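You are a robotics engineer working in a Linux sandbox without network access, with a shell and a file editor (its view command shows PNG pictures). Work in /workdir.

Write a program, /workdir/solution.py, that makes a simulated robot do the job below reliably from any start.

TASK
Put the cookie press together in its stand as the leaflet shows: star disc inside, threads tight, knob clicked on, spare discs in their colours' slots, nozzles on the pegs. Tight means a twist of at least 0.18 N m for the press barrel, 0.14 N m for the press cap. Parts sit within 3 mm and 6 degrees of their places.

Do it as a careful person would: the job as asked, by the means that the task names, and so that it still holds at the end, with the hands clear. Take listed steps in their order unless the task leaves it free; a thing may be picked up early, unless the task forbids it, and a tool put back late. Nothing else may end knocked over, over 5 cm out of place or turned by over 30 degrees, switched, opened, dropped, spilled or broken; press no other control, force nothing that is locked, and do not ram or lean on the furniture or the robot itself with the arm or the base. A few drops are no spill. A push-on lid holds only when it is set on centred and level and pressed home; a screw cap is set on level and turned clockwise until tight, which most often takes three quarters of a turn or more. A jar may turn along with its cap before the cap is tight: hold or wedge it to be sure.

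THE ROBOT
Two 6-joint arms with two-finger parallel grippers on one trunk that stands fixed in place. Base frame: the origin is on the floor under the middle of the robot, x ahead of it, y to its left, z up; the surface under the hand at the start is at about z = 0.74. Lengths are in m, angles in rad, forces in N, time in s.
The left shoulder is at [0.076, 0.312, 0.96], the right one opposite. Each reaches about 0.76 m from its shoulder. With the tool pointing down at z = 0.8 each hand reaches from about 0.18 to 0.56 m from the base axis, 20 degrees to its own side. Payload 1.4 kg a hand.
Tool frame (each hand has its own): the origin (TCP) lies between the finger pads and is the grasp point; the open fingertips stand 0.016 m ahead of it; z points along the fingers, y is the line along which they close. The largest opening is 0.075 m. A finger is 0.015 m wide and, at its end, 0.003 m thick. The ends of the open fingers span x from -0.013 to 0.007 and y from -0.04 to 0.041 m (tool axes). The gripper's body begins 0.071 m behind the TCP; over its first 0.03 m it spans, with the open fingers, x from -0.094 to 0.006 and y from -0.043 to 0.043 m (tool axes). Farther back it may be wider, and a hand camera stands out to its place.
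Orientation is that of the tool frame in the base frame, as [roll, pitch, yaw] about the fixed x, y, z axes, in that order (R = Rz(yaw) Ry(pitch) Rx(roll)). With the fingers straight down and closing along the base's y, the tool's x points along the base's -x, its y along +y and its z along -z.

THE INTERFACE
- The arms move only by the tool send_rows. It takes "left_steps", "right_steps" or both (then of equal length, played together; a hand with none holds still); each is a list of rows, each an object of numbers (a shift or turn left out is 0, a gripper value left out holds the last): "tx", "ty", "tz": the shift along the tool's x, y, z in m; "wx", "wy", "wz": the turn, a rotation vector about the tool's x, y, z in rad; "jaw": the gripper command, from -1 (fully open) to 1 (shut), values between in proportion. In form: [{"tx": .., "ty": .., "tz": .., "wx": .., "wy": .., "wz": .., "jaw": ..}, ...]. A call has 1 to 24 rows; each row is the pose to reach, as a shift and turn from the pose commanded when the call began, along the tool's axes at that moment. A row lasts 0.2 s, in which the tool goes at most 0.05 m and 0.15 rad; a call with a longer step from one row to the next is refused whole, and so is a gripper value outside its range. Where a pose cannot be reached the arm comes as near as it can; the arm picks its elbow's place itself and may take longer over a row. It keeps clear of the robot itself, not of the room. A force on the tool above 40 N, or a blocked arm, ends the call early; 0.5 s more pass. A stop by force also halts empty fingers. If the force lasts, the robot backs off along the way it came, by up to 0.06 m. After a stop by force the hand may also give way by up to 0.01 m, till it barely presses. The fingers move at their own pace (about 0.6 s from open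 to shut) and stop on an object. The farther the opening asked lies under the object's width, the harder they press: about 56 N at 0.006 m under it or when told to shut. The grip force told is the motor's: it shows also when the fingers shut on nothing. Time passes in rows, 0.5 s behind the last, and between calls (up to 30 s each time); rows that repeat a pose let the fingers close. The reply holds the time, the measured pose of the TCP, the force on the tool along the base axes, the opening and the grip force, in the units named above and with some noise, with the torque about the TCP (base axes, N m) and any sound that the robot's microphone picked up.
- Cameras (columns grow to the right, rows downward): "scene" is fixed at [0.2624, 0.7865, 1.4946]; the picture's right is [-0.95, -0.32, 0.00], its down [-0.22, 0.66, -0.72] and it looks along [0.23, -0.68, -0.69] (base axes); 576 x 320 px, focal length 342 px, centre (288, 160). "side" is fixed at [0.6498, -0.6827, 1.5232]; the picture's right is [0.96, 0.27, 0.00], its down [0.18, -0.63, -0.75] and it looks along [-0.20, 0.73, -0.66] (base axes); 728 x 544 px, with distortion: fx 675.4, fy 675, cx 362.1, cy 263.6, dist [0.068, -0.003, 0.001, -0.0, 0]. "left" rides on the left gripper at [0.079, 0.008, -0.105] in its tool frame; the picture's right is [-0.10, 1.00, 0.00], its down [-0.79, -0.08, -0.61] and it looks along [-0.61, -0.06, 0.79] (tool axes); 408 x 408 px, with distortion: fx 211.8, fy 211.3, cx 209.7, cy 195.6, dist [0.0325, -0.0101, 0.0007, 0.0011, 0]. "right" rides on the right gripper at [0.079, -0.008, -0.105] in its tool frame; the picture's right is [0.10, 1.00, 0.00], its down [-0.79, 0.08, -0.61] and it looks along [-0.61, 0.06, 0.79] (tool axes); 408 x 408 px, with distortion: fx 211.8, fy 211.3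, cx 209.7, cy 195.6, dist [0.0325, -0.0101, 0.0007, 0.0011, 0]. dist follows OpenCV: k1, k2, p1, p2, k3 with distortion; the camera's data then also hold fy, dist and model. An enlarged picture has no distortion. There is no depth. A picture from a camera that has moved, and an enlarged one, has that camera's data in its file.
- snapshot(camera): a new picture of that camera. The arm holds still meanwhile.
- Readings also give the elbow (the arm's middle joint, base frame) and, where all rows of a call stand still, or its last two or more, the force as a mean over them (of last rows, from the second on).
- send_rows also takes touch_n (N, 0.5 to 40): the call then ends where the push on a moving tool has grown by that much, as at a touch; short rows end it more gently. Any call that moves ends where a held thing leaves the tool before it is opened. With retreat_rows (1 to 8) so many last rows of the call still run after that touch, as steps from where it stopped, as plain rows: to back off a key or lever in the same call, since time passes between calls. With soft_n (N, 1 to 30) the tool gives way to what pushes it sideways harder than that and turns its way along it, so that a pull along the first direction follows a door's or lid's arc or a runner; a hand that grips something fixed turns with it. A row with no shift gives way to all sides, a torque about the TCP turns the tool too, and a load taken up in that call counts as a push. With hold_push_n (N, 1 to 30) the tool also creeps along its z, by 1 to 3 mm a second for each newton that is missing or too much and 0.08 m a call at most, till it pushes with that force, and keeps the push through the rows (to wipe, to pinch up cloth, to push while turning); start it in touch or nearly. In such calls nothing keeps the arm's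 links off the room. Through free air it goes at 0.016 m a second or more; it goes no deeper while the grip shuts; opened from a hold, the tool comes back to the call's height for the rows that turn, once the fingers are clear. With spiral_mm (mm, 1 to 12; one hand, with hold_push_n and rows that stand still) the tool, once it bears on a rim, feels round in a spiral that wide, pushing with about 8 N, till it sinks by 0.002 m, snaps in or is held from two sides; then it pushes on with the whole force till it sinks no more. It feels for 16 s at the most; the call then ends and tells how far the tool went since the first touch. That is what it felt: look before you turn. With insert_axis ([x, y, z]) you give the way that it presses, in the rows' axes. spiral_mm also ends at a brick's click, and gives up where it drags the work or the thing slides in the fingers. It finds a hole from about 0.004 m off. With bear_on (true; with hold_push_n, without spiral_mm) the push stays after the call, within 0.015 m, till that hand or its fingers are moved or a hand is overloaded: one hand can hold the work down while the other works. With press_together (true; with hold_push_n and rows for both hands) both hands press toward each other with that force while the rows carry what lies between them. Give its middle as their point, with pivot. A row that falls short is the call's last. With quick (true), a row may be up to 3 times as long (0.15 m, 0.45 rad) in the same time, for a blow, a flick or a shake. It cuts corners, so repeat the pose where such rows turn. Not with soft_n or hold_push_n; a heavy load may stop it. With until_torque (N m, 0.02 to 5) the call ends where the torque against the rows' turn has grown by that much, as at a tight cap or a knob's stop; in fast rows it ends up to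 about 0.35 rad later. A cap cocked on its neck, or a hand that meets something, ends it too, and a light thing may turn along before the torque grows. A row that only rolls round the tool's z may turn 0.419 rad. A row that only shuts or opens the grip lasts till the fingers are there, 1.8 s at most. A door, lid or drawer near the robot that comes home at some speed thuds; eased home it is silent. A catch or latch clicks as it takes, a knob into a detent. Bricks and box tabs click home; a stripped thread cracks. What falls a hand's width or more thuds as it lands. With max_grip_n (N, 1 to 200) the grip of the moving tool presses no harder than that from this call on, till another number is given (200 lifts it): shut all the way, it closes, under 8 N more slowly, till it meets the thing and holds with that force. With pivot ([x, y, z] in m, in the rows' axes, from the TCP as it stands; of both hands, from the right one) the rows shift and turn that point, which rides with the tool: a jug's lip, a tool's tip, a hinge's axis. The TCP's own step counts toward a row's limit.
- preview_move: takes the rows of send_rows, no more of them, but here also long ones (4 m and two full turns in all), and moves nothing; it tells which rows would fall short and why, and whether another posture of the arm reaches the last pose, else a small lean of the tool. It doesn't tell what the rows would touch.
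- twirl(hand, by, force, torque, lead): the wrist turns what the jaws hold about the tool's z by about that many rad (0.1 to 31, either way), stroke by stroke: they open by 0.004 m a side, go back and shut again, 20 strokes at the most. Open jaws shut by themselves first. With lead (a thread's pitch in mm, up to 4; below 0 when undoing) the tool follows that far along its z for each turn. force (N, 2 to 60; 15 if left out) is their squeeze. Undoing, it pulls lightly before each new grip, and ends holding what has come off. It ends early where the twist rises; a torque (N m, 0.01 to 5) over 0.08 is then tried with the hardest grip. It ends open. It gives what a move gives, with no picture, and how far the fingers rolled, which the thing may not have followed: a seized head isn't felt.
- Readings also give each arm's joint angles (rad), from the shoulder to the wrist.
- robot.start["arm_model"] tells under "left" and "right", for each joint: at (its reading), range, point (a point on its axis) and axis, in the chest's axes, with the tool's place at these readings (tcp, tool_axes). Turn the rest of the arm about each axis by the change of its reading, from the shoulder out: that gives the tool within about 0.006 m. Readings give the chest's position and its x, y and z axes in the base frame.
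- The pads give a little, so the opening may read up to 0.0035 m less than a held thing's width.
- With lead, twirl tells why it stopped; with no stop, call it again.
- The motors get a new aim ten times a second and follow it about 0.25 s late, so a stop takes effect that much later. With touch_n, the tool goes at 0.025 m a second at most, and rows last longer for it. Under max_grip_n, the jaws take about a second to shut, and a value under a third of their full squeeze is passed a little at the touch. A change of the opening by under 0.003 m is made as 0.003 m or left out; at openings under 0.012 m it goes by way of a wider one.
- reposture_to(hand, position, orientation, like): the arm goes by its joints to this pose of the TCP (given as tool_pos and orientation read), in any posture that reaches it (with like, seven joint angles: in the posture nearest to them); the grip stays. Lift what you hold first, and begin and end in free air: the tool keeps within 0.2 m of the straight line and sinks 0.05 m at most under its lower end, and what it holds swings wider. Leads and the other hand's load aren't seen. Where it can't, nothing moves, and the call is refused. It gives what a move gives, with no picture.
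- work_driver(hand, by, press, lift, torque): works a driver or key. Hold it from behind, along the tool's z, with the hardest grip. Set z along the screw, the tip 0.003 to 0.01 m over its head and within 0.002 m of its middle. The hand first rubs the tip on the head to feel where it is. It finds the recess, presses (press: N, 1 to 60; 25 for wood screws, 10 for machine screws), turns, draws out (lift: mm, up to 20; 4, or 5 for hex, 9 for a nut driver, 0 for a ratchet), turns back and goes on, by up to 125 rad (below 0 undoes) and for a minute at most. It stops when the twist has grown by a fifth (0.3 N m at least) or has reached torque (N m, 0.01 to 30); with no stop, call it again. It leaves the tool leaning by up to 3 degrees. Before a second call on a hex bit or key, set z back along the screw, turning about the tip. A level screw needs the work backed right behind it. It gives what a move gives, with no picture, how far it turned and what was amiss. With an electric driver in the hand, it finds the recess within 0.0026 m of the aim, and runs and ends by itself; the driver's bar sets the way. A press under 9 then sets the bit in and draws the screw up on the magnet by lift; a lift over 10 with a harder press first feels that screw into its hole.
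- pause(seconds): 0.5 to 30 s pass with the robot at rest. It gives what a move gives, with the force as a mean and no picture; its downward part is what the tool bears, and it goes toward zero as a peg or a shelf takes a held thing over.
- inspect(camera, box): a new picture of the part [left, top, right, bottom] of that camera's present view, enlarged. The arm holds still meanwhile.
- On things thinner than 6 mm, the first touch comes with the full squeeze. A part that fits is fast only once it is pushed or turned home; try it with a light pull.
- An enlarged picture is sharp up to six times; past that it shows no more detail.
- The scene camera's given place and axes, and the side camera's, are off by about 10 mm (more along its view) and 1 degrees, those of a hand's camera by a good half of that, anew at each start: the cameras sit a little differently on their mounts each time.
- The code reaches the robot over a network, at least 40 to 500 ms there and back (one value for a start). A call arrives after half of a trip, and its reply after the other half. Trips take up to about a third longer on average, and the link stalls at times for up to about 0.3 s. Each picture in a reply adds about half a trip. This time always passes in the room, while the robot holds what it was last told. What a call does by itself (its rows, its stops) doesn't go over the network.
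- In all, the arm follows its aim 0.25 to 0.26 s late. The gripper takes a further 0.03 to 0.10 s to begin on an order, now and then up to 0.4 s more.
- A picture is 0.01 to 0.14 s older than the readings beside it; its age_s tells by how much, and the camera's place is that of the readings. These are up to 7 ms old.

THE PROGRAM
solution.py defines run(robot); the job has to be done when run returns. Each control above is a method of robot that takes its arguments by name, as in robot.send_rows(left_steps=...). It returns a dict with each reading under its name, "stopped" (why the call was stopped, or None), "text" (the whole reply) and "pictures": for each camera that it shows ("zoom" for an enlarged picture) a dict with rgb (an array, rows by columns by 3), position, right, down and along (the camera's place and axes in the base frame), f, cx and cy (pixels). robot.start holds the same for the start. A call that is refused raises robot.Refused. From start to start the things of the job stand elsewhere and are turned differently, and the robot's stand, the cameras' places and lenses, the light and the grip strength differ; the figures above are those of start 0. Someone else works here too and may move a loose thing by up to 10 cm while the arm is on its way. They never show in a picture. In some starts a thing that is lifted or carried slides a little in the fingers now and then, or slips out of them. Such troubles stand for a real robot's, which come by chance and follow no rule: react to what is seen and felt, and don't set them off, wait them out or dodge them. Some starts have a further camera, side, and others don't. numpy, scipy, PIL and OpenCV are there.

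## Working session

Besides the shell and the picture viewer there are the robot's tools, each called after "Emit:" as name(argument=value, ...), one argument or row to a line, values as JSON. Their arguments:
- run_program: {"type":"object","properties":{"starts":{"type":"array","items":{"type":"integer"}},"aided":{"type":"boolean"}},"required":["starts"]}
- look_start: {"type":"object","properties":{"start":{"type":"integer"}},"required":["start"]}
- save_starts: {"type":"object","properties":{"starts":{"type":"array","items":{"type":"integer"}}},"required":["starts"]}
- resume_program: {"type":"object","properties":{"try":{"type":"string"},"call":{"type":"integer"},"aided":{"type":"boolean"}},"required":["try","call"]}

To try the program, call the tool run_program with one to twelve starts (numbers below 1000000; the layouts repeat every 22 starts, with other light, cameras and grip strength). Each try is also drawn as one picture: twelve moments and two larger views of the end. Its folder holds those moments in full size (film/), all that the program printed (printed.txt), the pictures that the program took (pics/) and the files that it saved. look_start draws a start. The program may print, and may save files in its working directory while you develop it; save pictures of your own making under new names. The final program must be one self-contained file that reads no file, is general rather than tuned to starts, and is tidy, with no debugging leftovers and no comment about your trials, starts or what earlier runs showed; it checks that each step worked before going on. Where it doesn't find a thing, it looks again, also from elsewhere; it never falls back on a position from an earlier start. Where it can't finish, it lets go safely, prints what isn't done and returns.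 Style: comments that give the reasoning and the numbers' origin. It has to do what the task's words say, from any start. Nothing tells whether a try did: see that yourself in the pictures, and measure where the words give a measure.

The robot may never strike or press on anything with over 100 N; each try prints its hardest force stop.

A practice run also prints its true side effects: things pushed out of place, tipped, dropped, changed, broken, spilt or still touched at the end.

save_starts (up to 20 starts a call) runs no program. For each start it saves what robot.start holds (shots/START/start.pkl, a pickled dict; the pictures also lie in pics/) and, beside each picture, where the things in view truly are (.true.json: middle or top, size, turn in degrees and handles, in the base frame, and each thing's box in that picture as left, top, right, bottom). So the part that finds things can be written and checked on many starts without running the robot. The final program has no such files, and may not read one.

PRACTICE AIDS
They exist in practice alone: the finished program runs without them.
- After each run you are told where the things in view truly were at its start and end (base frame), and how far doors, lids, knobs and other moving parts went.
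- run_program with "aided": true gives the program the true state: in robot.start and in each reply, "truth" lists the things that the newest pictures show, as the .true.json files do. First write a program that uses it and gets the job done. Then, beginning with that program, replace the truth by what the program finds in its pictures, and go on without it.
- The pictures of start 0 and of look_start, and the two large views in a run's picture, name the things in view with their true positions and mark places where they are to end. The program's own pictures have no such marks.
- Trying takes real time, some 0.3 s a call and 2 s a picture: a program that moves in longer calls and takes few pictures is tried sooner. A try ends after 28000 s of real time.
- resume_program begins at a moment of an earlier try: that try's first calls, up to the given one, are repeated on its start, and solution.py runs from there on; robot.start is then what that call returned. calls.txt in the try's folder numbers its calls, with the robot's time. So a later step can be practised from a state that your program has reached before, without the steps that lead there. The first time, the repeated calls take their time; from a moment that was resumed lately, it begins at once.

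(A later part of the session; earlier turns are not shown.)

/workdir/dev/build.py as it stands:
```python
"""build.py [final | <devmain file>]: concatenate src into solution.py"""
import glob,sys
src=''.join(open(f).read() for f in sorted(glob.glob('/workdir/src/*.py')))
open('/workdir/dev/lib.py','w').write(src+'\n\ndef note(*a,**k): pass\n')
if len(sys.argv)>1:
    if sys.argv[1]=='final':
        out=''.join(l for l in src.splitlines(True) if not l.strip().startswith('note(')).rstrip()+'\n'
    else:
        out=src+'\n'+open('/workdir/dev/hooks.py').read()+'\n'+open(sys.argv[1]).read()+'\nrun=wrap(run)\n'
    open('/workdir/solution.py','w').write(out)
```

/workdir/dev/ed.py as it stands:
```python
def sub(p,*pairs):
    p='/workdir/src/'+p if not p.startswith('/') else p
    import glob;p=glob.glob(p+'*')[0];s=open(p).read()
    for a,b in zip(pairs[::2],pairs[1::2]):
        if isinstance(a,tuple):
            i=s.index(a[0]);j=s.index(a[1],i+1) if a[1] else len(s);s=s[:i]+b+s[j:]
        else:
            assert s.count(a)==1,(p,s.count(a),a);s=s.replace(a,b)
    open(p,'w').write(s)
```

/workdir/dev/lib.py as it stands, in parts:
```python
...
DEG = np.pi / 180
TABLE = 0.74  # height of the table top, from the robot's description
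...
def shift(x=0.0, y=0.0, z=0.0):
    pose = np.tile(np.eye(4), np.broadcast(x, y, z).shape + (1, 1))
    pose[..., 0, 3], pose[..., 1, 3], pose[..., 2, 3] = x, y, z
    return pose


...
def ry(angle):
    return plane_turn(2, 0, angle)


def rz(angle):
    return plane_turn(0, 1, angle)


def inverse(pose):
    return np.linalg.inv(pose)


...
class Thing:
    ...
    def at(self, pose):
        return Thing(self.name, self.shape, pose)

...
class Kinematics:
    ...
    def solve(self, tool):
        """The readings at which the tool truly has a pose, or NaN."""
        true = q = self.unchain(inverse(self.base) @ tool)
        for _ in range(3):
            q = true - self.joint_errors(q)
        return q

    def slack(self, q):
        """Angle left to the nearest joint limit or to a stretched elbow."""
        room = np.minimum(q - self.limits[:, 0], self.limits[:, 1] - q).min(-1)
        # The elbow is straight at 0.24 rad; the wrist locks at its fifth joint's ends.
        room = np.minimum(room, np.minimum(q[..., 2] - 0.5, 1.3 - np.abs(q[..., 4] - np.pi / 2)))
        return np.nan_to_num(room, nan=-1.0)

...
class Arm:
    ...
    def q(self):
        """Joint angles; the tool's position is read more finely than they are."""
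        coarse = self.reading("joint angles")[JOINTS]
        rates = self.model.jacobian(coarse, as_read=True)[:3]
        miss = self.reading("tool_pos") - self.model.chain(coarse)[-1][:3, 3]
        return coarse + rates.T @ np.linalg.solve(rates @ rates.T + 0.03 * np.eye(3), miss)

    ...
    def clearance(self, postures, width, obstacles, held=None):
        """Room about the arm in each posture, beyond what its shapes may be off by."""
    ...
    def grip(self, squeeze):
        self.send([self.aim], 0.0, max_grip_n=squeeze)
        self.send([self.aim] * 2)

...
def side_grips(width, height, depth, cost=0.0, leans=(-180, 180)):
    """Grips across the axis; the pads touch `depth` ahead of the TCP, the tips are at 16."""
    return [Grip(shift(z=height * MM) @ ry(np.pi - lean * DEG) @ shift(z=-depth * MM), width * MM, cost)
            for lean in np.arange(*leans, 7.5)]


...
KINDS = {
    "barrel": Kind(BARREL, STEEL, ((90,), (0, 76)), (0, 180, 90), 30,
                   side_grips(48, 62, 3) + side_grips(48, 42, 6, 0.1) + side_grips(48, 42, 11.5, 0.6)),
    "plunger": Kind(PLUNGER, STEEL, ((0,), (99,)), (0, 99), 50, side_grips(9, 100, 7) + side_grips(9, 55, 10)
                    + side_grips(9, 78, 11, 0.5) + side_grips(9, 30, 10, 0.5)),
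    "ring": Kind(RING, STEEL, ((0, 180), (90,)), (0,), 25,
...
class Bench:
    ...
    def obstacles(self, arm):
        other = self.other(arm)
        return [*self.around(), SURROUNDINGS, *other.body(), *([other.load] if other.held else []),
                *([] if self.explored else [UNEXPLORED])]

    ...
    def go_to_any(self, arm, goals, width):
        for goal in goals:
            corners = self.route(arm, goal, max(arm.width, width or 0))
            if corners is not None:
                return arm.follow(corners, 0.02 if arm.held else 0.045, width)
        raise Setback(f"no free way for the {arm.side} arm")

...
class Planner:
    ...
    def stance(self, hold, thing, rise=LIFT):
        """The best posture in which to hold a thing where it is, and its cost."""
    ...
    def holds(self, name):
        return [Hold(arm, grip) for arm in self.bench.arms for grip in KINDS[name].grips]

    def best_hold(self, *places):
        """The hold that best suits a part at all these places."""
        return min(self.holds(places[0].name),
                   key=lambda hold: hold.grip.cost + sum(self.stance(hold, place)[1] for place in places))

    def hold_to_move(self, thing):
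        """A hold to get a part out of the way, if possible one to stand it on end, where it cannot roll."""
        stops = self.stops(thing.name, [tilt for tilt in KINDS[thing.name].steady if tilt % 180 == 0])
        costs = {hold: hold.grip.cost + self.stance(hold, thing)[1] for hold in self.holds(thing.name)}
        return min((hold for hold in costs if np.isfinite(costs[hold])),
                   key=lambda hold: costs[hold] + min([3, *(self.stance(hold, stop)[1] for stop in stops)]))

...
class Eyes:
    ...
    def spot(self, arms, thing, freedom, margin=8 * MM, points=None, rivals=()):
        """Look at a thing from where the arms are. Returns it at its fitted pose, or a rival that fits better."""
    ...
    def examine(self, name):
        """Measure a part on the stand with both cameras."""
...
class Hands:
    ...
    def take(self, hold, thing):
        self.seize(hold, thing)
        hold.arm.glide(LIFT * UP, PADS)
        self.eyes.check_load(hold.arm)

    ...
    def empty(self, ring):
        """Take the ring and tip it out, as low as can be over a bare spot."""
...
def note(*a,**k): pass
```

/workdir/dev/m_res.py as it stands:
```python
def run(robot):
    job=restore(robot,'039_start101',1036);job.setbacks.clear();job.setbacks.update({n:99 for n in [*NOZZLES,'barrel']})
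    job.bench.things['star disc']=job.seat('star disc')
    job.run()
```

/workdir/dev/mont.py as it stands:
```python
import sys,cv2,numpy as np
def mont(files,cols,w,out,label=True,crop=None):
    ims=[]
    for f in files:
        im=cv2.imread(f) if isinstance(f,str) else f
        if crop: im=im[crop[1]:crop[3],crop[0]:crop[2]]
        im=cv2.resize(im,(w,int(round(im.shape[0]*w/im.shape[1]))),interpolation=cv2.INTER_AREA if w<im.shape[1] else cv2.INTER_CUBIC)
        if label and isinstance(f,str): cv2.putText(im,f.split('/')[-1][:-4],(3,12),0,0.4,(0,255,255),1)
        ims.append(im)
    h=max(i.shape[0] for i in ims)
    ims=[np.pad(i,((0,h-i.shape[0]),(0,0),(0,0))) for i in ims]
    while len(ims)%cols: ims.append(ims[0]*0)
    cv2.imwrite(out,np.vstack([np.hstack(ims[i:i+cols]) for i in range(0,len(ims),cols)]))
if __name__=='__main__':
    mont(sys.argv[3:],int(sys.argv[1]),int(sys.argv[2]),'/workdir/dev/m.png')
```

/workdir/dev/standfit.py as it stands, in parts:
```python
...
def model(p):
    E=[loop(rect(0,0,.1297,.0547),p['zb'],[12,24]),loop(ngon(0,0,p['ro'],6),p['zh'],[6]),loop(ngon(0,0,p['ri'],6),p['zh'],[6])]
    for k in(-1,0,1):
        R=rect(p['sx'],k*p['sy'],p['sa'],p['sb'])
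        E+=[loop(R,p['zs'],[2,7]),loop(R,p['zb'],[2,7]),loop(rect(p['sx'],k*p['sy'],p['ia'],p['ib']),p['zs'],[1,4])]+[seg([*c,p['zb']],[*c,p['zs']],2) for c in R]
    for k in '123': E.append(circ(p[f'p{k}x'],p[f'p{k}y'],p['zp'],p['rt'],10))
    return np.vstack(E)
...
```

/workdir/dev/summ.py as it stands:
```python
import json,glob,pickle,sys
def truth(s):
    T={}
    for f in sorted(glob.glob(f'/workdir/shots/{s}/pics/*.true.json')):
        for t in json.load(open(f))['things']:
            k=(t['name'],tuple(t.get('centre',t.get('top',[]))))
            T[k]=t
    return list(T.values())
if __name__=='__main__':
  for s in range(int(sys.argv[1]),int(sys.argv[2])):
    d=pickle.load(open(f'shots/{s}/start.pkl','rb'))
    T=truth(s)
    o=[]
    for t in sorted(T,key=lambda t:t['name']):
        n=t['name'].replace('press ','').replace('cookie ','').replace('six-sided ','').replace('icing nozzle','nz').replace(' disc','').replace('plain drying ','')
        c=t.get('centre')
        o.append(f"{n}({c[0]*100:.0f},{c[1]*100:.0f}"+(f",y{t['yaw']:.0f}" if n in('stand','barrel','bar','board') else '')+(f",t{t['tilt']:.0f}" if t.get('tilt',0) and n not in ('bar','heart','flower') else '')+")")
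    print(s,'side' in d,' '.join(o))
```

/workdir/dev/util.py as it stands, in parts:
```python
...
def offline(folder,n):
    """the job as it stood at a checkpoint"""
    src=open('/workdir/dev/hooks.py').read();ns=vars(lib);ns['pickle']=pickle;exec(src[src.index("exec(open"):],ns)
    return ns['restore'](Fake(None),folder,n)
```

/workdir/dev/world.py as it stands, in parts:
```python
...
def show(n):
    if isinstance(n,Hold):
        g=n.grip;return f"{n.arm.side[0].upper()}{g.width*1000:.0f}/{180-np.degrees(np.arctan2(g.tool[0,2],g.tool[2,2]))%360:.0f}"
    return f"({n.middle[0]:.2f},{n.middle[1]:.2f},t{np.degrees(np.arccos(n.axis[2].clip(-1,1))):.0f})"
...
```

View /workdir/dev/m.png

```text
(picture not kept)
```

```bash
cd /workdir/dev && cat > t50.py <<'E'
from util import *
np.set_printoptions(precision=0,suppress=True)
job=offline('039_start101',1036);b=job.bench;ring=b.things['ring'];print(lib.show(job.planner.best_hold(ring)));rnd=b.random;N=200000
for lean in(0,15,37.5,52.5):
  g=side_grips(58,19,10,0,(lean,lean+1))[0];held=ring.at(inverse(g.tool));arm=b.arms[0]
  P=shift(*rnd.uniform((.25,-.3,TABLE+.04),(.45,.5,TABLE+.25),(N,3)).T)@rz(rnd.uniform(0,7,N))
  for tilt in(80,100,120):
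    Q=P@ry(tilt*DEG)@rz(rnd.uniform(0,7,N));q=arm.model.solve(Q@g.tool);ok=arm.model.slack(q)>.05;q,R=q[ok],Q[ok];i=np.argsort(R[:,2,3])[:3000];q,R=q[i],R[i];c=arm.clearance(q,.058,b.obstacles(arm),held)>.012
    print(lean,tilt,ok.sum(),c.sum(),*(R[c][:2,:3,3]*1000))
E
OPENBLAS_NUM_THREADS=1 python3 t50.py
```

```text
L58/22
0 80 18574 131 [ 377. -276.  792.] [381. -28. 792.]
0 100 2413 1047 [ 422. -282.  847.] [ 432. -245.  852.]
0 120 38 10 [ 416. -298.  972.] [ 447. -300.  975.]
15 80 24625 11 [427. 112. 797.] [376. -51. 799.]
15 100 1530 466 [ 440. -244.  851.] [ 263. -269.  853.]
15 120 22 2 [ 439. -293.  979.] [ 434. -298.  981.]
37.5 80 26699 872 [270. 383. 784.] [384. -36. 784.]
37.5 100 14381 24 [303. 274. 813.] [384. 234. 814.]
37.5 120 634 39 [287. 239. 897.] [324. 196. 899.]
52.5 80 30311 1453 [357.  91. 781.] [297. 418. 781.]
52.5 100 20275 357 [371. 197. 788.] [353. 256. 789.]
52.5 120 8267 82 [409. 475. 827.] [357.  33. 828.]
```

```bash
cd /workdir/dev && cat > e9.py <<'E'
from ed import sub
sub('60',('    def hold_to_move','    def way_out'),'''    def hold_to_move(self, thing, stops):
        """A hold to take a part in, if possible one that also suits one of some stops."""
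        costs = {hold: hold.grip.cost + self.stance(hold, thing)[1] for hold in self.holds(thing.name)}
        return min((hold for hold in costs if np.isfinite(costs[hold])),
                   key=lambda hold: costs[hold] + min([6, *(self.stance(hold, stop)[1] for stop in stops)]))

''',('    def best_hold','    def hold_to_move'),'','def hold_to_move','def best_hold')
sub('70',('    def empty','    def rake'),'''    def empty(self, ring):
        """Take the ring and tip it out, low over a bare spot."""
        stops = [stop.at(shift(z=height) @ stop.pose) for height in (0.02, 0.05, 0.09)
                 for stop in self.planner.stops(ring.name, [115])]
        hold = self.planner.best_hold(ring, stops)
        self.take(hold, ring)
        options = [self.planner.stance(hold, stop) for stop in stops]
        note("empty", show(hold), np.array([cost for _, cost in options]))
        self.bench.go_to_any(hold.arm, [posture for posture, cost in options if np.isfinite(cost)], None)

''')
sub('80','''                    hold = self.planner.hold_to_move(blocker)
''','''                    on_end = [tilt for tilt in KINDS[blocker.name].steady if tilt % 180 == 0]  # or it may roll off
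                    hold = self.planner.best_hold(blocker, self.planner.stops(blocker.name, on_end))
''','self.eyes.examine(name), goal)','self.eyes.examine(name), [goal])')
E
python3 e9.py; cd .. && python3 dev/build.py dev/m_res.py && python3 -c "import solution"
```

```text
(no output)
```

Emit:
resume_program(
  try="039_start101",
  call=1036,
  aided=true,
)

```text
start 101: the program ran to its end; ended at 1275 s after 176 calls; force stops 0; side effects: none; picture: runs/042_start101/film.png
truly, at the start (base frame, m): cookie press stand middle [0.56, 0.117, 0.756], turned -120.0 degrees; six-sided press ring middle [0.529, 0.397, 0.76], turned -33.0 degrees; star disc middle [0.463, -0.225, 0.761], turned 113.0 degrees; heart disc middle [0.513, -0.22, 0.773], turned 93.0 degrees; flower disc middle [0.593, -0.216, 0.773], turned 93.0 degrees; bar disc middle [0.553, -0.218, 0.773], turned 93.0 degrees; press plunger middle [0.328, -0.102, 0.753], turned 133.0 degrees; icing nozzle middle [0.573, 0.302, 0.771], turned 115.0 degrees; icing nozzle middle [0.599, 0.547, 0.75], turned 43.0 degrees; icing nozzle middle [0.436, 0.484, 0.771], turned 77.0 degrees; press barrel middle [0.515, 0.51, 0.772], turned 95.0 degrees; press cap middle [0.638, 0.403, 0.757], turned 130.0 degrees; press knob middle [0.619, -0.122, 0.763], turned 6.0 degrees; slotted drying board middle [0.531, -0.164, 0.752], turned -87.0 degrees; plain drying board middle [0.528, 0.395, 0.745], turned -90.0 degrees; striped tea towel middle [0.57, -0.38, 0.763], its own corners [[0.57, -0.412, 0.741], [0.68, -0.32, 0.749], [0.567, -0.325, 0.779], [0.414, -0.469, 0.741]], 21% lying open
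truly, at the end (base frame, m): cookie press stand middle [0.56, 0.117, 0.756], turned -120.0 degrees; six-sided press ring middle [0.56, 0.117, 0.768], turned -60.0 degrees; star disc middle [0.56, 0.118, 0.762], turned 137.0 degrees; heart disc middle [0.544, 0.024, 0.782], turned 60.0 degrees; flower disc middle [0.515, 0.04, 0.782], turned 61.0 degrees; bar disc middle [0.488, 0.058, 0.782], turned -120.0 degrees; press plunger middle [0.328, -0.102, 0.753], turned 133.0 degrees; icing nozzle middle [0.573, 0.302, 0.771], turned 115.0 degrees; icing nozzle middle [0.655, 0.561, 0.75], turned 89.0 degrees; icing nozzle middle [0.436, 0.484, 0.771], turned 77.0 degrees; press barrel middle [0.51, 0.663, 0.764], turned 167.0 degrees; press cap middle [0.638, 0.403, 0.757], turned 130.0 degrees; press knob middle [0.617, -0.127, 0.763], turned 5.0 degrees; plain drying board middle [0.528, 0.395, 0.745], turned -90.0 degrees; striped tea towel middle [0.57, -0.38, 0.763], its own corners [[0.57, -0.412, 0.741], [0.68, -0.32, 0.749], [0.567, -0.325, 0.779], [0.414, -0.469, 0.741]], 21% lying open
Setback: the star disc had to be tipped out
Not done: first nozzle, second nozzle, third nozzle, barrel, plunger, cap, knob
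```

```bash
cd /workdir && cat dev/m0.py; python3 dev/build.py dev/m0.py && python3 -c "import solution"; cp -r src src_043
```

```text
(no output)
```

Emit:
run_program(
  starts=[110,111,112,113,114,115,116,117],
  aided=true,
)

```text
start 110: the program ran to its end; ended at 2142 s after 1681 calls; force stops 0; side effects: none; picture: runs/043_start110/film.png
truly, at the start (base frame, m): cookie press stand middle [0.466, 0.108, 0.756], turned 25.0 degrees; six-sided press ring middle [0.439, 0.327, 0.76], turned -178.0 degrees; star disc middle [0.485, -0.21, 0.761], turned 106.0 degrees; heart disc middle [0.535, -0.21, 0.773], turned 86.0 degrees; flower disc middle [0.615, -0.216, 0.773], turned 86.0 degrees; bar disc middle [0.575, -0.213, 0.773], turned 86.0 degrees; press plunger middle [0.606, -0.061, 0.806], turned 175.0 degrees; icing nozzle middle [0.444, 0.449, 0.771], turned 94.0 degrees; icing nozzle middle [0.534, 0.353, 0.771], turned -140.0 degrees; icing nozzle middle [0.495, 0.415, 0.771], turned -91.0 degrees; press barrel middle [0.568, 0.479, 0.774], turned -144.0 degrees; press cap middle [0.622, 0.326, 0.758], turned 102.0 degrees; press knob middle [0.467, -0.107, 0.763], turned 100.0 degrees; plain drying board middle [0.518, 0.378, 0.745], turned -86.0 degrees; striped tea towel middle [0.57, -0.38, 0.763], its own corners [[0.57, -0.412, 0.741], [0.68, -0.32, 0.749], [0.567, -0.325, 0.779], [0.414, -0.469, 0.741]], 21% lying open
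truly, at the end (base frame, m): cookie press stand middle [0.466, 0.108, 0.756], turned 25.0 degrees; six-sided press ring middle [0.466, 0.108, 0.768], turned 141.0 degrees; star disc middle [0.466, 0.109, 0.762], turned 28.0 degrees; heart disc middle [0.53, 0.175, 0.782], turned 24.0 degrees; flower disc middle [0.547, 0.145, 0.781], turned -155.0 degrees; bar disc middle [0.559, 0.116, 0.782], turned -155.0 degrees; press plunger middle [0.466, 0.108, 0.819], turned -178.0 degrees; icing nozzle middle [0.42, 0.061, 0.779], turned 40.0 degrees; icing nozzle middle [0.376, 0.097, 0.779], turned -150.0 degrees; icing nozzle middle [0.379, 0.043, 0.779], turned -129.0 degrees; press barrel middle [0.466, 0.108, 0.805], turned -144.0 degrees; press cap middle [0.466, 0.108, 0.844], turned 117.0 degrees; press knob middle [0.466, 0.108, 0.877], turned 90.0 degrees; plain drying board middle [0.518, 0.378, 0.745], turned -86.0 degrees; striped tea towel middle [0.57, -0.38, 0.763], its own corners [[0.57, -0.412, 0.741], [0.68, -0.32, 0.749], [0.567, -0.325, 0.779], [0.414, -0.469, 0.741]], 21% lying open
Setback: the blue disc does not sit right
Setback: the left arm was stopped: stopped in row 17 (left hand): the held thing left the tool; the commanded pose is now the measured one
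Setback: the plunger does not sit right
The cookie press is put together.

start 111: the program ran to its end; ended at 3511 s after 2135 calls; force stops 0; side effects: none; picture: runs/043_start111/film.png
truly, at the start (base frame, m): cookie press stand middle [0.589, 0.056, 0.756], turned -94.0 degrees; six-sided press ring middle [0.472, 0.266, 0.76], turned 60.0 degrees; star disc middle [0.476, -0.267, 0.761], turned 114.0 degrees; heart disc middle [0.526, -0.261, 0.773], turned 94.0 degrees; flower disc middle [0.605, -0.256, 0.773], turned 94.0 degrees; bar disc middle [0.565, -0.259, 0.773], turned 94.0 degrees; press plunger middle [0.564, -0.158, 0.806], turned -54.0 degrees; icing nozzle middle [0.471, 0.402, 0.771], turned -25.0 degrees; icing nozzle middle [0.462, 0.343, 0.771], turned 160.0 degrees; icing nozzle middle [0.53, 0.394, 0.771], turned 49.0 degrees; press barrel middle [0.601, 0.378, 0.774], turned 36.0 degrees; press cap middle [0.568, 0.278, 0.758], turned 75.0 degrees; press knob middle [0.449, -0.131, 0.763], turned 9.0 degrees; slotted drying board middle [0.542, -0.205, 0.752], turned -86.0 degrees; plain drying board middle [0.54, 0.357, 0.745], turned -85.0 degrees; striped tea towel middle [0.57, -0.43, 0.763], its own corners [[0.57, -0.462, 0.741], [0.68, -0.37, 0.749], [0.567, -0.375, 0.779], [0.414, -0.519, 0.741]], 21% lying open
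truly, at the end (base frame, m): cookie press stand middle [0.589, 0.056, 0.756], turned -94.0 degrees; six-sided press ring middle [0.354, -0.252, 0.75], turned -6.0 degrees; star disc middle [0.354, -0.251, 0.744], turned 145.0 degrees; heart disc middle [0.615, -0.035, 0.782], turned 86.0 degrees; flower disc middle [0.582, -0.031, 0.782], turned 86.0 degrees; bar disc middle [0.548, -0.028, 0.782], turned 85.0 degrees; press plunger middle [0.36, -0.26, 0.804], turned -164.0 degrees; icing nozzle middle [0.62, 0.139, 0.779], turned -62.0 degrees; icing nozzle middle [0.568, 0.119, 0.779], turned 163.0 degrees; icing nozzle middle [0.572, 0.162, 0.779], turned 28.0 degrees; press barrel middle [0.354, -0.252, 0.787], turned 122.0 degrees; press cap middle [0.568, 0.278, 0.758], turned 75.0 degrees; press knob middle [0.449, -0.129, 0.763], turned 8.0 degrees; plain drying board middle [0.541, 0.357, 0.745], turned -85.0 degrees; striped tea towel middle [0.57, -0.43, 0.763], its own corners [[0.57, -0.462, 0.741], [0.68, -0.37, 0.749], [0.567, -0.375, 0.779], [0.414, -0.519, 0.741]], 21% lying open
Setback: the right arm was stopped: stopped in row 4 (right hand): the held thing left the tool; the commanded pose is now the measured one
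Setback: the plunger does not sit right
Setback: the barrel is not where it should be
Setback: the barrel is not where it should be
Setback: the ring is not to be seen
Setback: the ring is not to be seen
Setback: the ring is not to be seen
Setback: the ring is not to be seen
Setback: the ring is not to be seen
Setback: the ring is not where it should be
Not done: ring, star disc, barrel, plunger, cap, knob

start 112: the program ran to its end; ended at 1456 s after 1358 calls; force stops 0; side effects: none; picture: runs/043_start112/film.png
truly, at the start (base frame, m): cookie press stand middle [0.438, 0.05, 0.756], turned 15.0 degrees; six-sided press ring middle [0.473, 0.301, 0.76], turned 95.0 degrees; star disc middle [0.451, -0.26, 0.761], turned 102.0 degrees; heart disc middle [0.501, -0.264, 0.773], turned 82.0 degrees; flower disc middle [0.58, -0.275, 0.773], turned 82.0 degrees; bar disc middle [0.541, -0.269, 0.773], turned 82.0 degrees; press plunger middle [0.624, -0.146, 0.806], turned 73.0 degrees; icing nozzle middle [0.48, 0.369, 0.771], turned -22.0 degrees; icing nozzle middle [0.58, 0.34, 0.771], turned 65.0 degrees; icing nozzle middle [0.525, 0.404, 0.771], turned 83.0 degrees; press barrel middle [0.622, 0.409, 0.774], turned 163.0 degrees; press cap middle [0.583, 0.272, 0.758], turned -86.0 degrees; press knob middle [0.614, -0.302, 0.763], turned 90.0 degrees; striped tea towel middle [0.57, -0.43, 0.763], its own corners [[0.57, -0.462, 0.741], [0.68, -0.37, 0.749], [0.567, -0.375, 0.779], [0.414, -0.519, 0.741]], 21% lying open; plain drying board middle [0.537, 0.352, 0.745], turned -97.0 degrees; slotted drying board middle [0.528, -0.212, 0.752], turned -98.0 degrees
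truly, at the end (base frame, m): cookie press stand middle [0.438, 0.05, 0.756], turned 15.0 degrees; six-sided press ring middle [0.438, 0.05, 0.768], turned 71.0 degrees; star disc middle [0.438, 0.051, 0.762], turned 153.0 degrees; heart disc middle [0.514, 0.106, 0.781], turned 17.0 degrees; flower disc middle [0.521, 0.072, 0.782], turned -165.0 degrees; bar disc middle [0.532, 0.04, 0.782], turned 15.0 degrees; press plunger middle [0.438, 0.05, 0.819], turned 102.0 degrees; icing nozzle middle [0.348, 0.055, 0.779], turned -102.0 degrees; icing nozzle middle [0.341, 0.001, 0.779], turned 36.0 degrees; icing nozzle middle [0.385, 0.012, 0.779], turned 25.0 degrees; press barrel middle [0.438, 0.05, 0.805], turned 65.0 degrees; press cap middle [0.438, 0.05, 0.844], turned -69.0 degrees; press knob middle [0.438, 0.05, 0.877], turned 109.0 degrees; plain drying board middle [0.537, 0.352, 0.745], turned -97.0 degrees; striped tea towel middle [0.57, -0.43, 0.763], its own corners [[0.57, -0.462, 0.741], [0.68, -0.37, 0.749], [0.567, -0.375, 0.779], [0.414, -0.519, 0.741]], 21% lying open; slotted drying board middle [0.528, -0.212, 0.752], turned -98.0 degrees
Setback: the cap is not where it should be
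The cookie press is put together.

start 113: the program ran to its end; ended at 1877 s after 1329 calls; force stops 0; side effects: none; picture: runs/043_start113/film.png
truly, at the start (base frame, m): cookie press stand middle [0.501, 0.12, 0.756], turned -27.0 degrees; six-sided press ring middle [0.478, 0.355, 0.76], turned -140.0 degrees; star disc middle [0.474, -0.235, 0.761], turned 114.0 degrees; heart disc middle [0.523, -0.229, 0.773], turned 94.0 degrees; flower disc middle [0.603, -0.224, 0.773], turned 94.0 degrees; bar disc middle [0.563, -0.226, 0.773], turned 94.0 degrees; press plunger middle [0.335, -0.087, 0.753], turned 106.0 degrees; icing nozzle middle [0.676, 0.383, 0.75], turned 128.0 degrees; icing nozzle middle [0.545, 0.451, 0.771], turned 3.0 degrees; icing nozzle middle [0.437, 0.441, 0.771], turned -34.0 degrees; press barrel middle [0.608, 0.451, 0.774], turned -130.0 degrees; press cap middle [0.576, 0.293, 0.756], turned -164.0 degrees; press knob middle [0.517, -0.11, 0.763], turned -125.0 degrees; striped tea towel middle [0.57, -0.38, 0.763], its own corners [[0.57, -0.412, 0.741], [0.68, -0.32, 0.749], [0.567, -0.325, 0.779], [0.414, -0.469, 0.741]], 21% lying open; plain drying board middle [0.509, 0.408, 0.745], turned -100.0 degrees; slotted drying board middle [0.54, -0.173, 0.752], turned -86.0 degrees
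truly, at the end (base frame, m): cookie press stand middle [0.501, 0.12, 0.756], turned -27.0 degrees; six-sided press ring middle [0.501, 0.12, 0.768], turned -151.0 degrees; star disc middle [0.5, 0.12, 0.762], turned 118.0 degrees; heart disc middle [0.594, 0.108, 0.781], turned 153.0 degrees; flower disc middle [0.577, 0.08, 0.782], turned 153.0 degrees; bar disc middle [0.563, 0.05, 0.782], turned 153.0 degrees; press plunger middle [0.501, 0.119, 0.819], turned 91.0 degrees; icing nozzle middle [0.437, 0.182, 0.779], turned -43.0 degrees; icing nozzle middle [0.395, 0.147, 0.779], turned -19.0 degrees; icing nozzle middle [0.436, 0.125, 0.779], turned -46.0 degrees; press barrel middle [0.501, 0.12, 0.805], turned -154.0 degrees; press cap middle [0.501, 0.12, 0.844], turned -157.0 degrees; press knob middle [0.501, 0.119, 0.877], turned -97.0 degrees; plain drying board middle [0.509, 0.408, 0.745], turned -100.0 degrees; striped tea towel middle [0.57, -0.38, 0.763], its own corners [[0.57, -0.412, 0.741], [0.68, -0.32, 0.749], [0.567, -0.325, 0.779], [0.414, -0.469, 0.741]], 21% lying open
The cookie press is put together.

start 114: the program ran to its end; ended at 1568 s after 1359 calls; force stops 0; side effects: none; picture: runs/043_start114/film.png
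truly, at the start (base frame, m): cookie press stand middle [0.456, 0.11, 0.756], turned -52.0 degrees; six-sided press ring middle [0.484, 0.331, 0.76], turned 102.0 degrees; star disc middle [0.426, -0.216, 0.761], turned 109.0 degrees; heart disc middle [0.476, -0.213, 0.773], turned 89.0 degrees; flower disc middle [0.556, -0.214, 0.773], turned 89.0 degrees; bar disc middle [0.516, -0.214, 0.773], turned 89.0 degrees; press plunger middle [0.579, -0.113, 0.806], turned 116.0 degrees; icing nozzle middle [0.544, 0.445, 0.771], turned 28.0 degrees; icing nozzle middle [0.514, 0.492, 0.771], turned -177.0 degrees; icing nozzle middle [0.369, 0.423, 0.75], turned 91.0 degrees; press barrel middle [0.624, 0.425, 0.774], turned -136.0 degrees; press cap middle [0.602, 0.312, 0.758], turned 53.0 degrees; press knob middle [0.48, -0.106, 0.763], turned -137.0 degrees; plain drying board middle [0.542, 0.388, 0.745], turned -90.0 degrees; striped tea towel middle [0.57, -0.38, 0.763], its own corners [[0.57, -0.412, 0.741], [0.68, -0.32, 0.749], [0.567, -0.325, 0.779], [0.414, -0.469, 0.741]], 21% lying open; slotted drying board middle [0.497, -0.158, 0.752], turned -91.0 degrees
truly, at the end (base frame, m): cookie press stand middle [0.456, 0.11, 0.756], turned -52.0 degrees; six-sided press ring middle [0.456, 0.11, 0.768], turned 65.0 degrees; star disc middle [0.456, 0.111, 0.762], turned 2.0 degrees; heart disc middle [0.536, 0.061, 0.781], turned -52.0 degrees; flower disc middle [0.509, 0.043, 0.782], turned 129.0 degrees; bar disc middle [0.484, 0.021, 0.782], turned 128.0 degrees; press plunger middle [0.456, 0.111, 0.819], turned 134.0 degrees; icing nozzle middle [0.371, 0.179, 0.779], turned -75.0 degrees; icing nozzle middle [0.398, 0.143, 0.779], turned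 96.0 degrees; icing nozzle middle [0.425, 0.194, 0.779], turned -115.0 degrees; press barrel middle [0.456, 0.11, 0.805], turned 52.0 degrees; press cap middle [0.456, 0.11, 0.844], turned 3.0 degrees; press knob middle [0.456, 0.111, 0.877], turned -93.0 degrees; plain drying board middle [0.542, 0.388, 0.745], turned -90.0 degrees; striped tea towel middle [0.57, -0.38, 0.763], its own corners [[0.57, -0.412, 0.741], [0.68, -0.32, 0.749], [0.567, -0.325, 0.779], [0.414, -0.469, 0.741]], 21% lying open
The cookie press is put together.

start 115: the program ran to its end; ended at 1604 s after 1390 calls; force stops 0; side effects: none; picture: runs/043_start115/film.png
truly, at the start (base frame, m): cookie press stand middle [0.48, -0.015, 0.756], turned -163.0 degrees; six-sided press ring middle [0.47, 0.237, 0.76], turned 102.0 degrees; star disc middle [0.413, -0.325, 0.761], turned 111.0 degrees; heart disc middle [0.463, -0.321, 0.773], turned 91.0 degrees; flower disc middle [0.543, -0.32, 0.773], turned 91.0 degrees; bar disc middle [0.503, -0.321, 0.773], turned 91.0 degrees; press plunger middle [0.449, -0.222, 0.806], turned -162.0 degrees; icing nozzle middle [0.487, 0.363, 0.771], turned -143.0 degrees; icing nozzle middle [0.449, 0.309, 0.771], turned -135.0 degrees; icing nozzle middle [0.657, 0.237, 0.75], turned -101.0 degrees; press barrel middle [0.604, 0.406, 0.773], turned 88.0 degrees; press cap middle [0.624, 0.326, 0.758], turned 13.0 degrees; press knob middle [0.586, -0.359, 0.763], turned 39.0 degrees; plain drying board middle [0.528, 0.295, 0.745], turned -90.0 degrees; striped tea towel middle [0.57, -0.48, 0.763], its own corners [[0.57, -0.512, 0.741], [0.68, -0.42, 0.749], [0.567, -0.425, 0.779], [0.414, -0.569, 0.741]],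 21% lying open; slotted drying board middle [0.482, -0.266, 0.752], turned -89.0 degrees
truly, at the end (base frame, m): cookie press stand middle [0.48, -0.015, 0.756], turned -163.0 degrees; six-sided press ring middle [0.48, -0.015, 0.768], turned 73.0 degrees; star disc middle [0.48, -0.014, 0.762], turned -27.0 degrees; heart disc middle [0.406, -0.071, 0.782], turned -163.0 degrees; flower disc middle [0.397, -0.04, 0.782], turned 17.0 degrees; bar disc middle [0.386, -0.009, 0.782], turned -163.0 degrees; press plunger middle [0.481, -0.015, 0.819], turned -139.0 degrees; icing nozzle middle [0.573, 0.037, 0.779], turned -152.0 degrees; icing nozzle middle [0.53, 0.025, 0.779], turned 177.0 degrees; icing nozzle middle [0.569, -0.016, 0.779], turned -130.0 degrees; press barrel middle [0.48, -0.015, 0.805], turned 138.0 degrees; press cap middle [0.48, -0.015, 0.844], turned 2.0 degrees; press knob middle [0.481, -0.015, 0.877], turned 100.0 degrees; slotted drying board middle [0.481, -0.266, 0.752], turned -89.0 degrees; striped tea towel middle [0.57, -0.48, 0.763], its own corners [[0.57, -0.512, 0.741], [0.68, -0.42, 0.749], [0.567, -0.425, 0.779], [0.414, -0.569, 0.741]], 21% lying open; plain drying board middle [0.528, 0.295, 0.745], turned -90.0 degrees
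Setback: the ring is not where it should be
The cookie press is put together.

start 116: the program ran to its end; ended at 1774 s after 1453 calls; force stops 0; side effects: none; picture: runs/043_start116/film.png
truly, at the start (base frame, m): cookie press stand middle [0.57, 0.171, 0.756], turned 104.0 degrees; six-sided press ring middle [0.448, 0.429, 0.76], turned 81.0 degrees; star disc middle [0.437, -0.19, 0.761], turned 117.0 degrees; heart disc middle [0.486, -0.181, 0.773], turned 97.0 degrees; flower disc middle [0.565, -0.171, 0.773], turned 97.0 degrees; bar disc middle [0.526, -0.176, 0.773], turned 97.0 degrees; press plunger middle [0.706, -0.165, 0.753], turned -88.0 degrees; icing nozzle middle [0.429, 0.496, 0.771], turned -162.0 degrees; icing nozzle middle [0.521, 0.551, 0.771], turned 43.0 degrees; icing nozzle middle [0.512, 0.504, 0.771], turned 89.0 degrees; press barrel middle [0.631, 0.517, 0.774], turned -156.0 degrees; press cap middle [0.552, 0.428, 0.758], turned -35.0 degrees; press knob middle [0.45, -0.098, 0.763], turned 52.0 degrees; striped tea towel middle [0.57, -0.33, 0.763], its own corners [[0.57, -0.362, 0.741], [0.68, -0.27, 0.749], [0.567, -0.275, 0.779], [0.414, -0.419, 0.741]], 21% lying open; plain drying board middle [0.529, 0.453, 0.745], turned -91.0 degrees; slotted drying board middle [0.499, -0.124, 0.752], turned -83.0 degrees
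truly, at the end (base frame, m): cookie press stand middle [0.57, 0.171, 0.756], turned 104.0 degrees; six-sided press ring middle [0.57, 0.171, 0.768], turned 41.0 degrees; star disc middle [0.57, 0.171, 0.762], turned 159.0 degrees; heart disc middle [0.516, 0.247, 0.782], turned 104.0 degrees; flower disc middle [0.548, 0.256, 0.782], turned -76.0 degrees; bar disc middle [0.579, 0.265, 0.781], turned -76.0 degrees; press plunger middle [0.571, 0.171, 0.819], turned -151.0 degrees; icing nozzle middle [0.565, 0.083, 0.779], turned 176.0 degrees; icing nozzle middle [0.609, 0.119, 0.779], turned 1.0 degrees; icing nozzle middle [0.619, 0.075, 0.779], turned 60.0 degrees; press barrel middle [0.57, 0.171, 0.805], turned -169.0 degrees; press cap middle [0.57, 0.171, 0.844], turned -69.0 degrees; press knob middle [0.571, 0.171, 0.877], turned 61.0 degrees; plain drying board middle [0.529, 0.453, 0.745], turned -91.0 degrees; striped tea towel middle [0.57, -0.33, 0.763], its own corners [[0.57, -0.362, 0.741], [0.68, -0.27, 0.749], [0.567, -0.275, 0.779], [0.414, -0.419, 0.741]], 21% lying open
Setback: the green disc does not sit right
Not done: ring

start 117: the program ran to its end; ended at 1535 s after 1315 calls; force stops 0; side effects: none; picture: runs/043_start117/film.png
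truly, at the start (base frame, m): cookie press stand middle [0.519, 0.092, 0.756], turned 142.0 degrees; six-sided press ring middle [0.427, 0.298, 0.76], turned -156.0 degrees; star disc middle [0.475, -0.267, 0.761], turned 114.0 degrees; heart disc middle [0.525, -0.26, 0.773], turned 94.0 degrees; flower disc middle [0.604, -0.255, 0.773], turned 94.0 degrees; bar disc middle [0.564, -0.257, 0.773], turned 94.0 degrees; press plunger middle [0.634, -0.105, 0.806], turned 5.0 degrees; icing nozzle middle [0.439, 0.514, 0.75], turned 167.0 degrees; icing nozzle middle [0.427, 0.398, 0.771], turned 4.0 degrees; icing nozzle middle [0.527, 0.427, 0.771], turned 96.0 degrees; press barrel middle [0.613, 0.437, 0.774], turned -165.0 degrees; press cap middle [0.581, 0.316, 0.758], turned -41.0 degrees; press knob middle [0.429, -0.037, 0.753], turned 71.0 degrees; striped tea towel middle [0.57, -0.43, 0.763], its own corners [[0.57, -0.462, 0.741], [0.68, -0.37, 0.749], [0.567, -0.375, 0.779], [0.414, -0.519, 0.741]], 21% lying open; plain drying board middle [0.528, 0.345, 0.745], turned -90.0 degrees; slotted drying board middle [0.541, -0.204, 0.752], turned -86.0 degrees
truly, at the end (base frame, m): cookie press stand middle [0.519, 0.092, 0.756], turned 142.0 degrees; six-sided press ring middle [0.519, 0.092, 0.768], turned -161.0 degrees; star disc middle [0.519, 0.092, 0.762], turned 166.0 degrees; heart disc middle [0.428, 0.12, 0.782], turned 142.0 degrees; flower disc middle [0.449, 0.146, 0.782], turned 142.0 degrees; bar disc middle [0.469, 0.173, 0.782], turned 142.0 degrees; press plunger middle [0.519, 0.092, 0.819], turned 98.0 degrees; icing nozzle middle [0.571, 0.02, 0.779], turned 98.0 degrees; icing nozzle middle [0.58, 0.075, 0.779], turned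 -89.0 degrees; icing nozzle middle [0.616, 0.046, 0.779], turned 76.0 degrees; press barrel middle [0.519, 0.092, 0.805], turned 118.0 degrees; press cap middle [0.519, 0.092, 0.844], turned -88.0 degrees; press knob middle [0.519, 0.092, 0.877], turned 135.0 degrees; plain drying board middle [0.528, 0.345, 0.745], turned -90.0 degrees; striped tea towel middle [0.57, -0.43, 0.763], its own corners [[0.57, -0.462, 0.741], [0.68, -0.37, 0.749], [0.567, -0.375, 0.779], [0.414, -0.519, 0.741]], 21% lying open; slotted drying board middle [0.535, -0.204, 0.752], turned -87.0 degrees
The cookie press is put together.
```

```bash
cd /workdir && ls && wc -l src/*.py
```

```text
dev
pics
runs
shots
solution.py
src
src_032
src_033
src_038
src_043
start0
   119 src/00_head.py
   220 src/10_shapes.py
    86 src/15_parts.py
   224 src/20_vision.py
   390 src/30_arm.py
   111 src/35_kinds.py
   161 src/40_bench.py
   103 src/45_calibration.py
   198 src/50_survey.py
   198 src/60_planner.py
    81 src/65_eyes.py
   239 src/70_hands.py
   274 src/80_job.py
  2404 total
```

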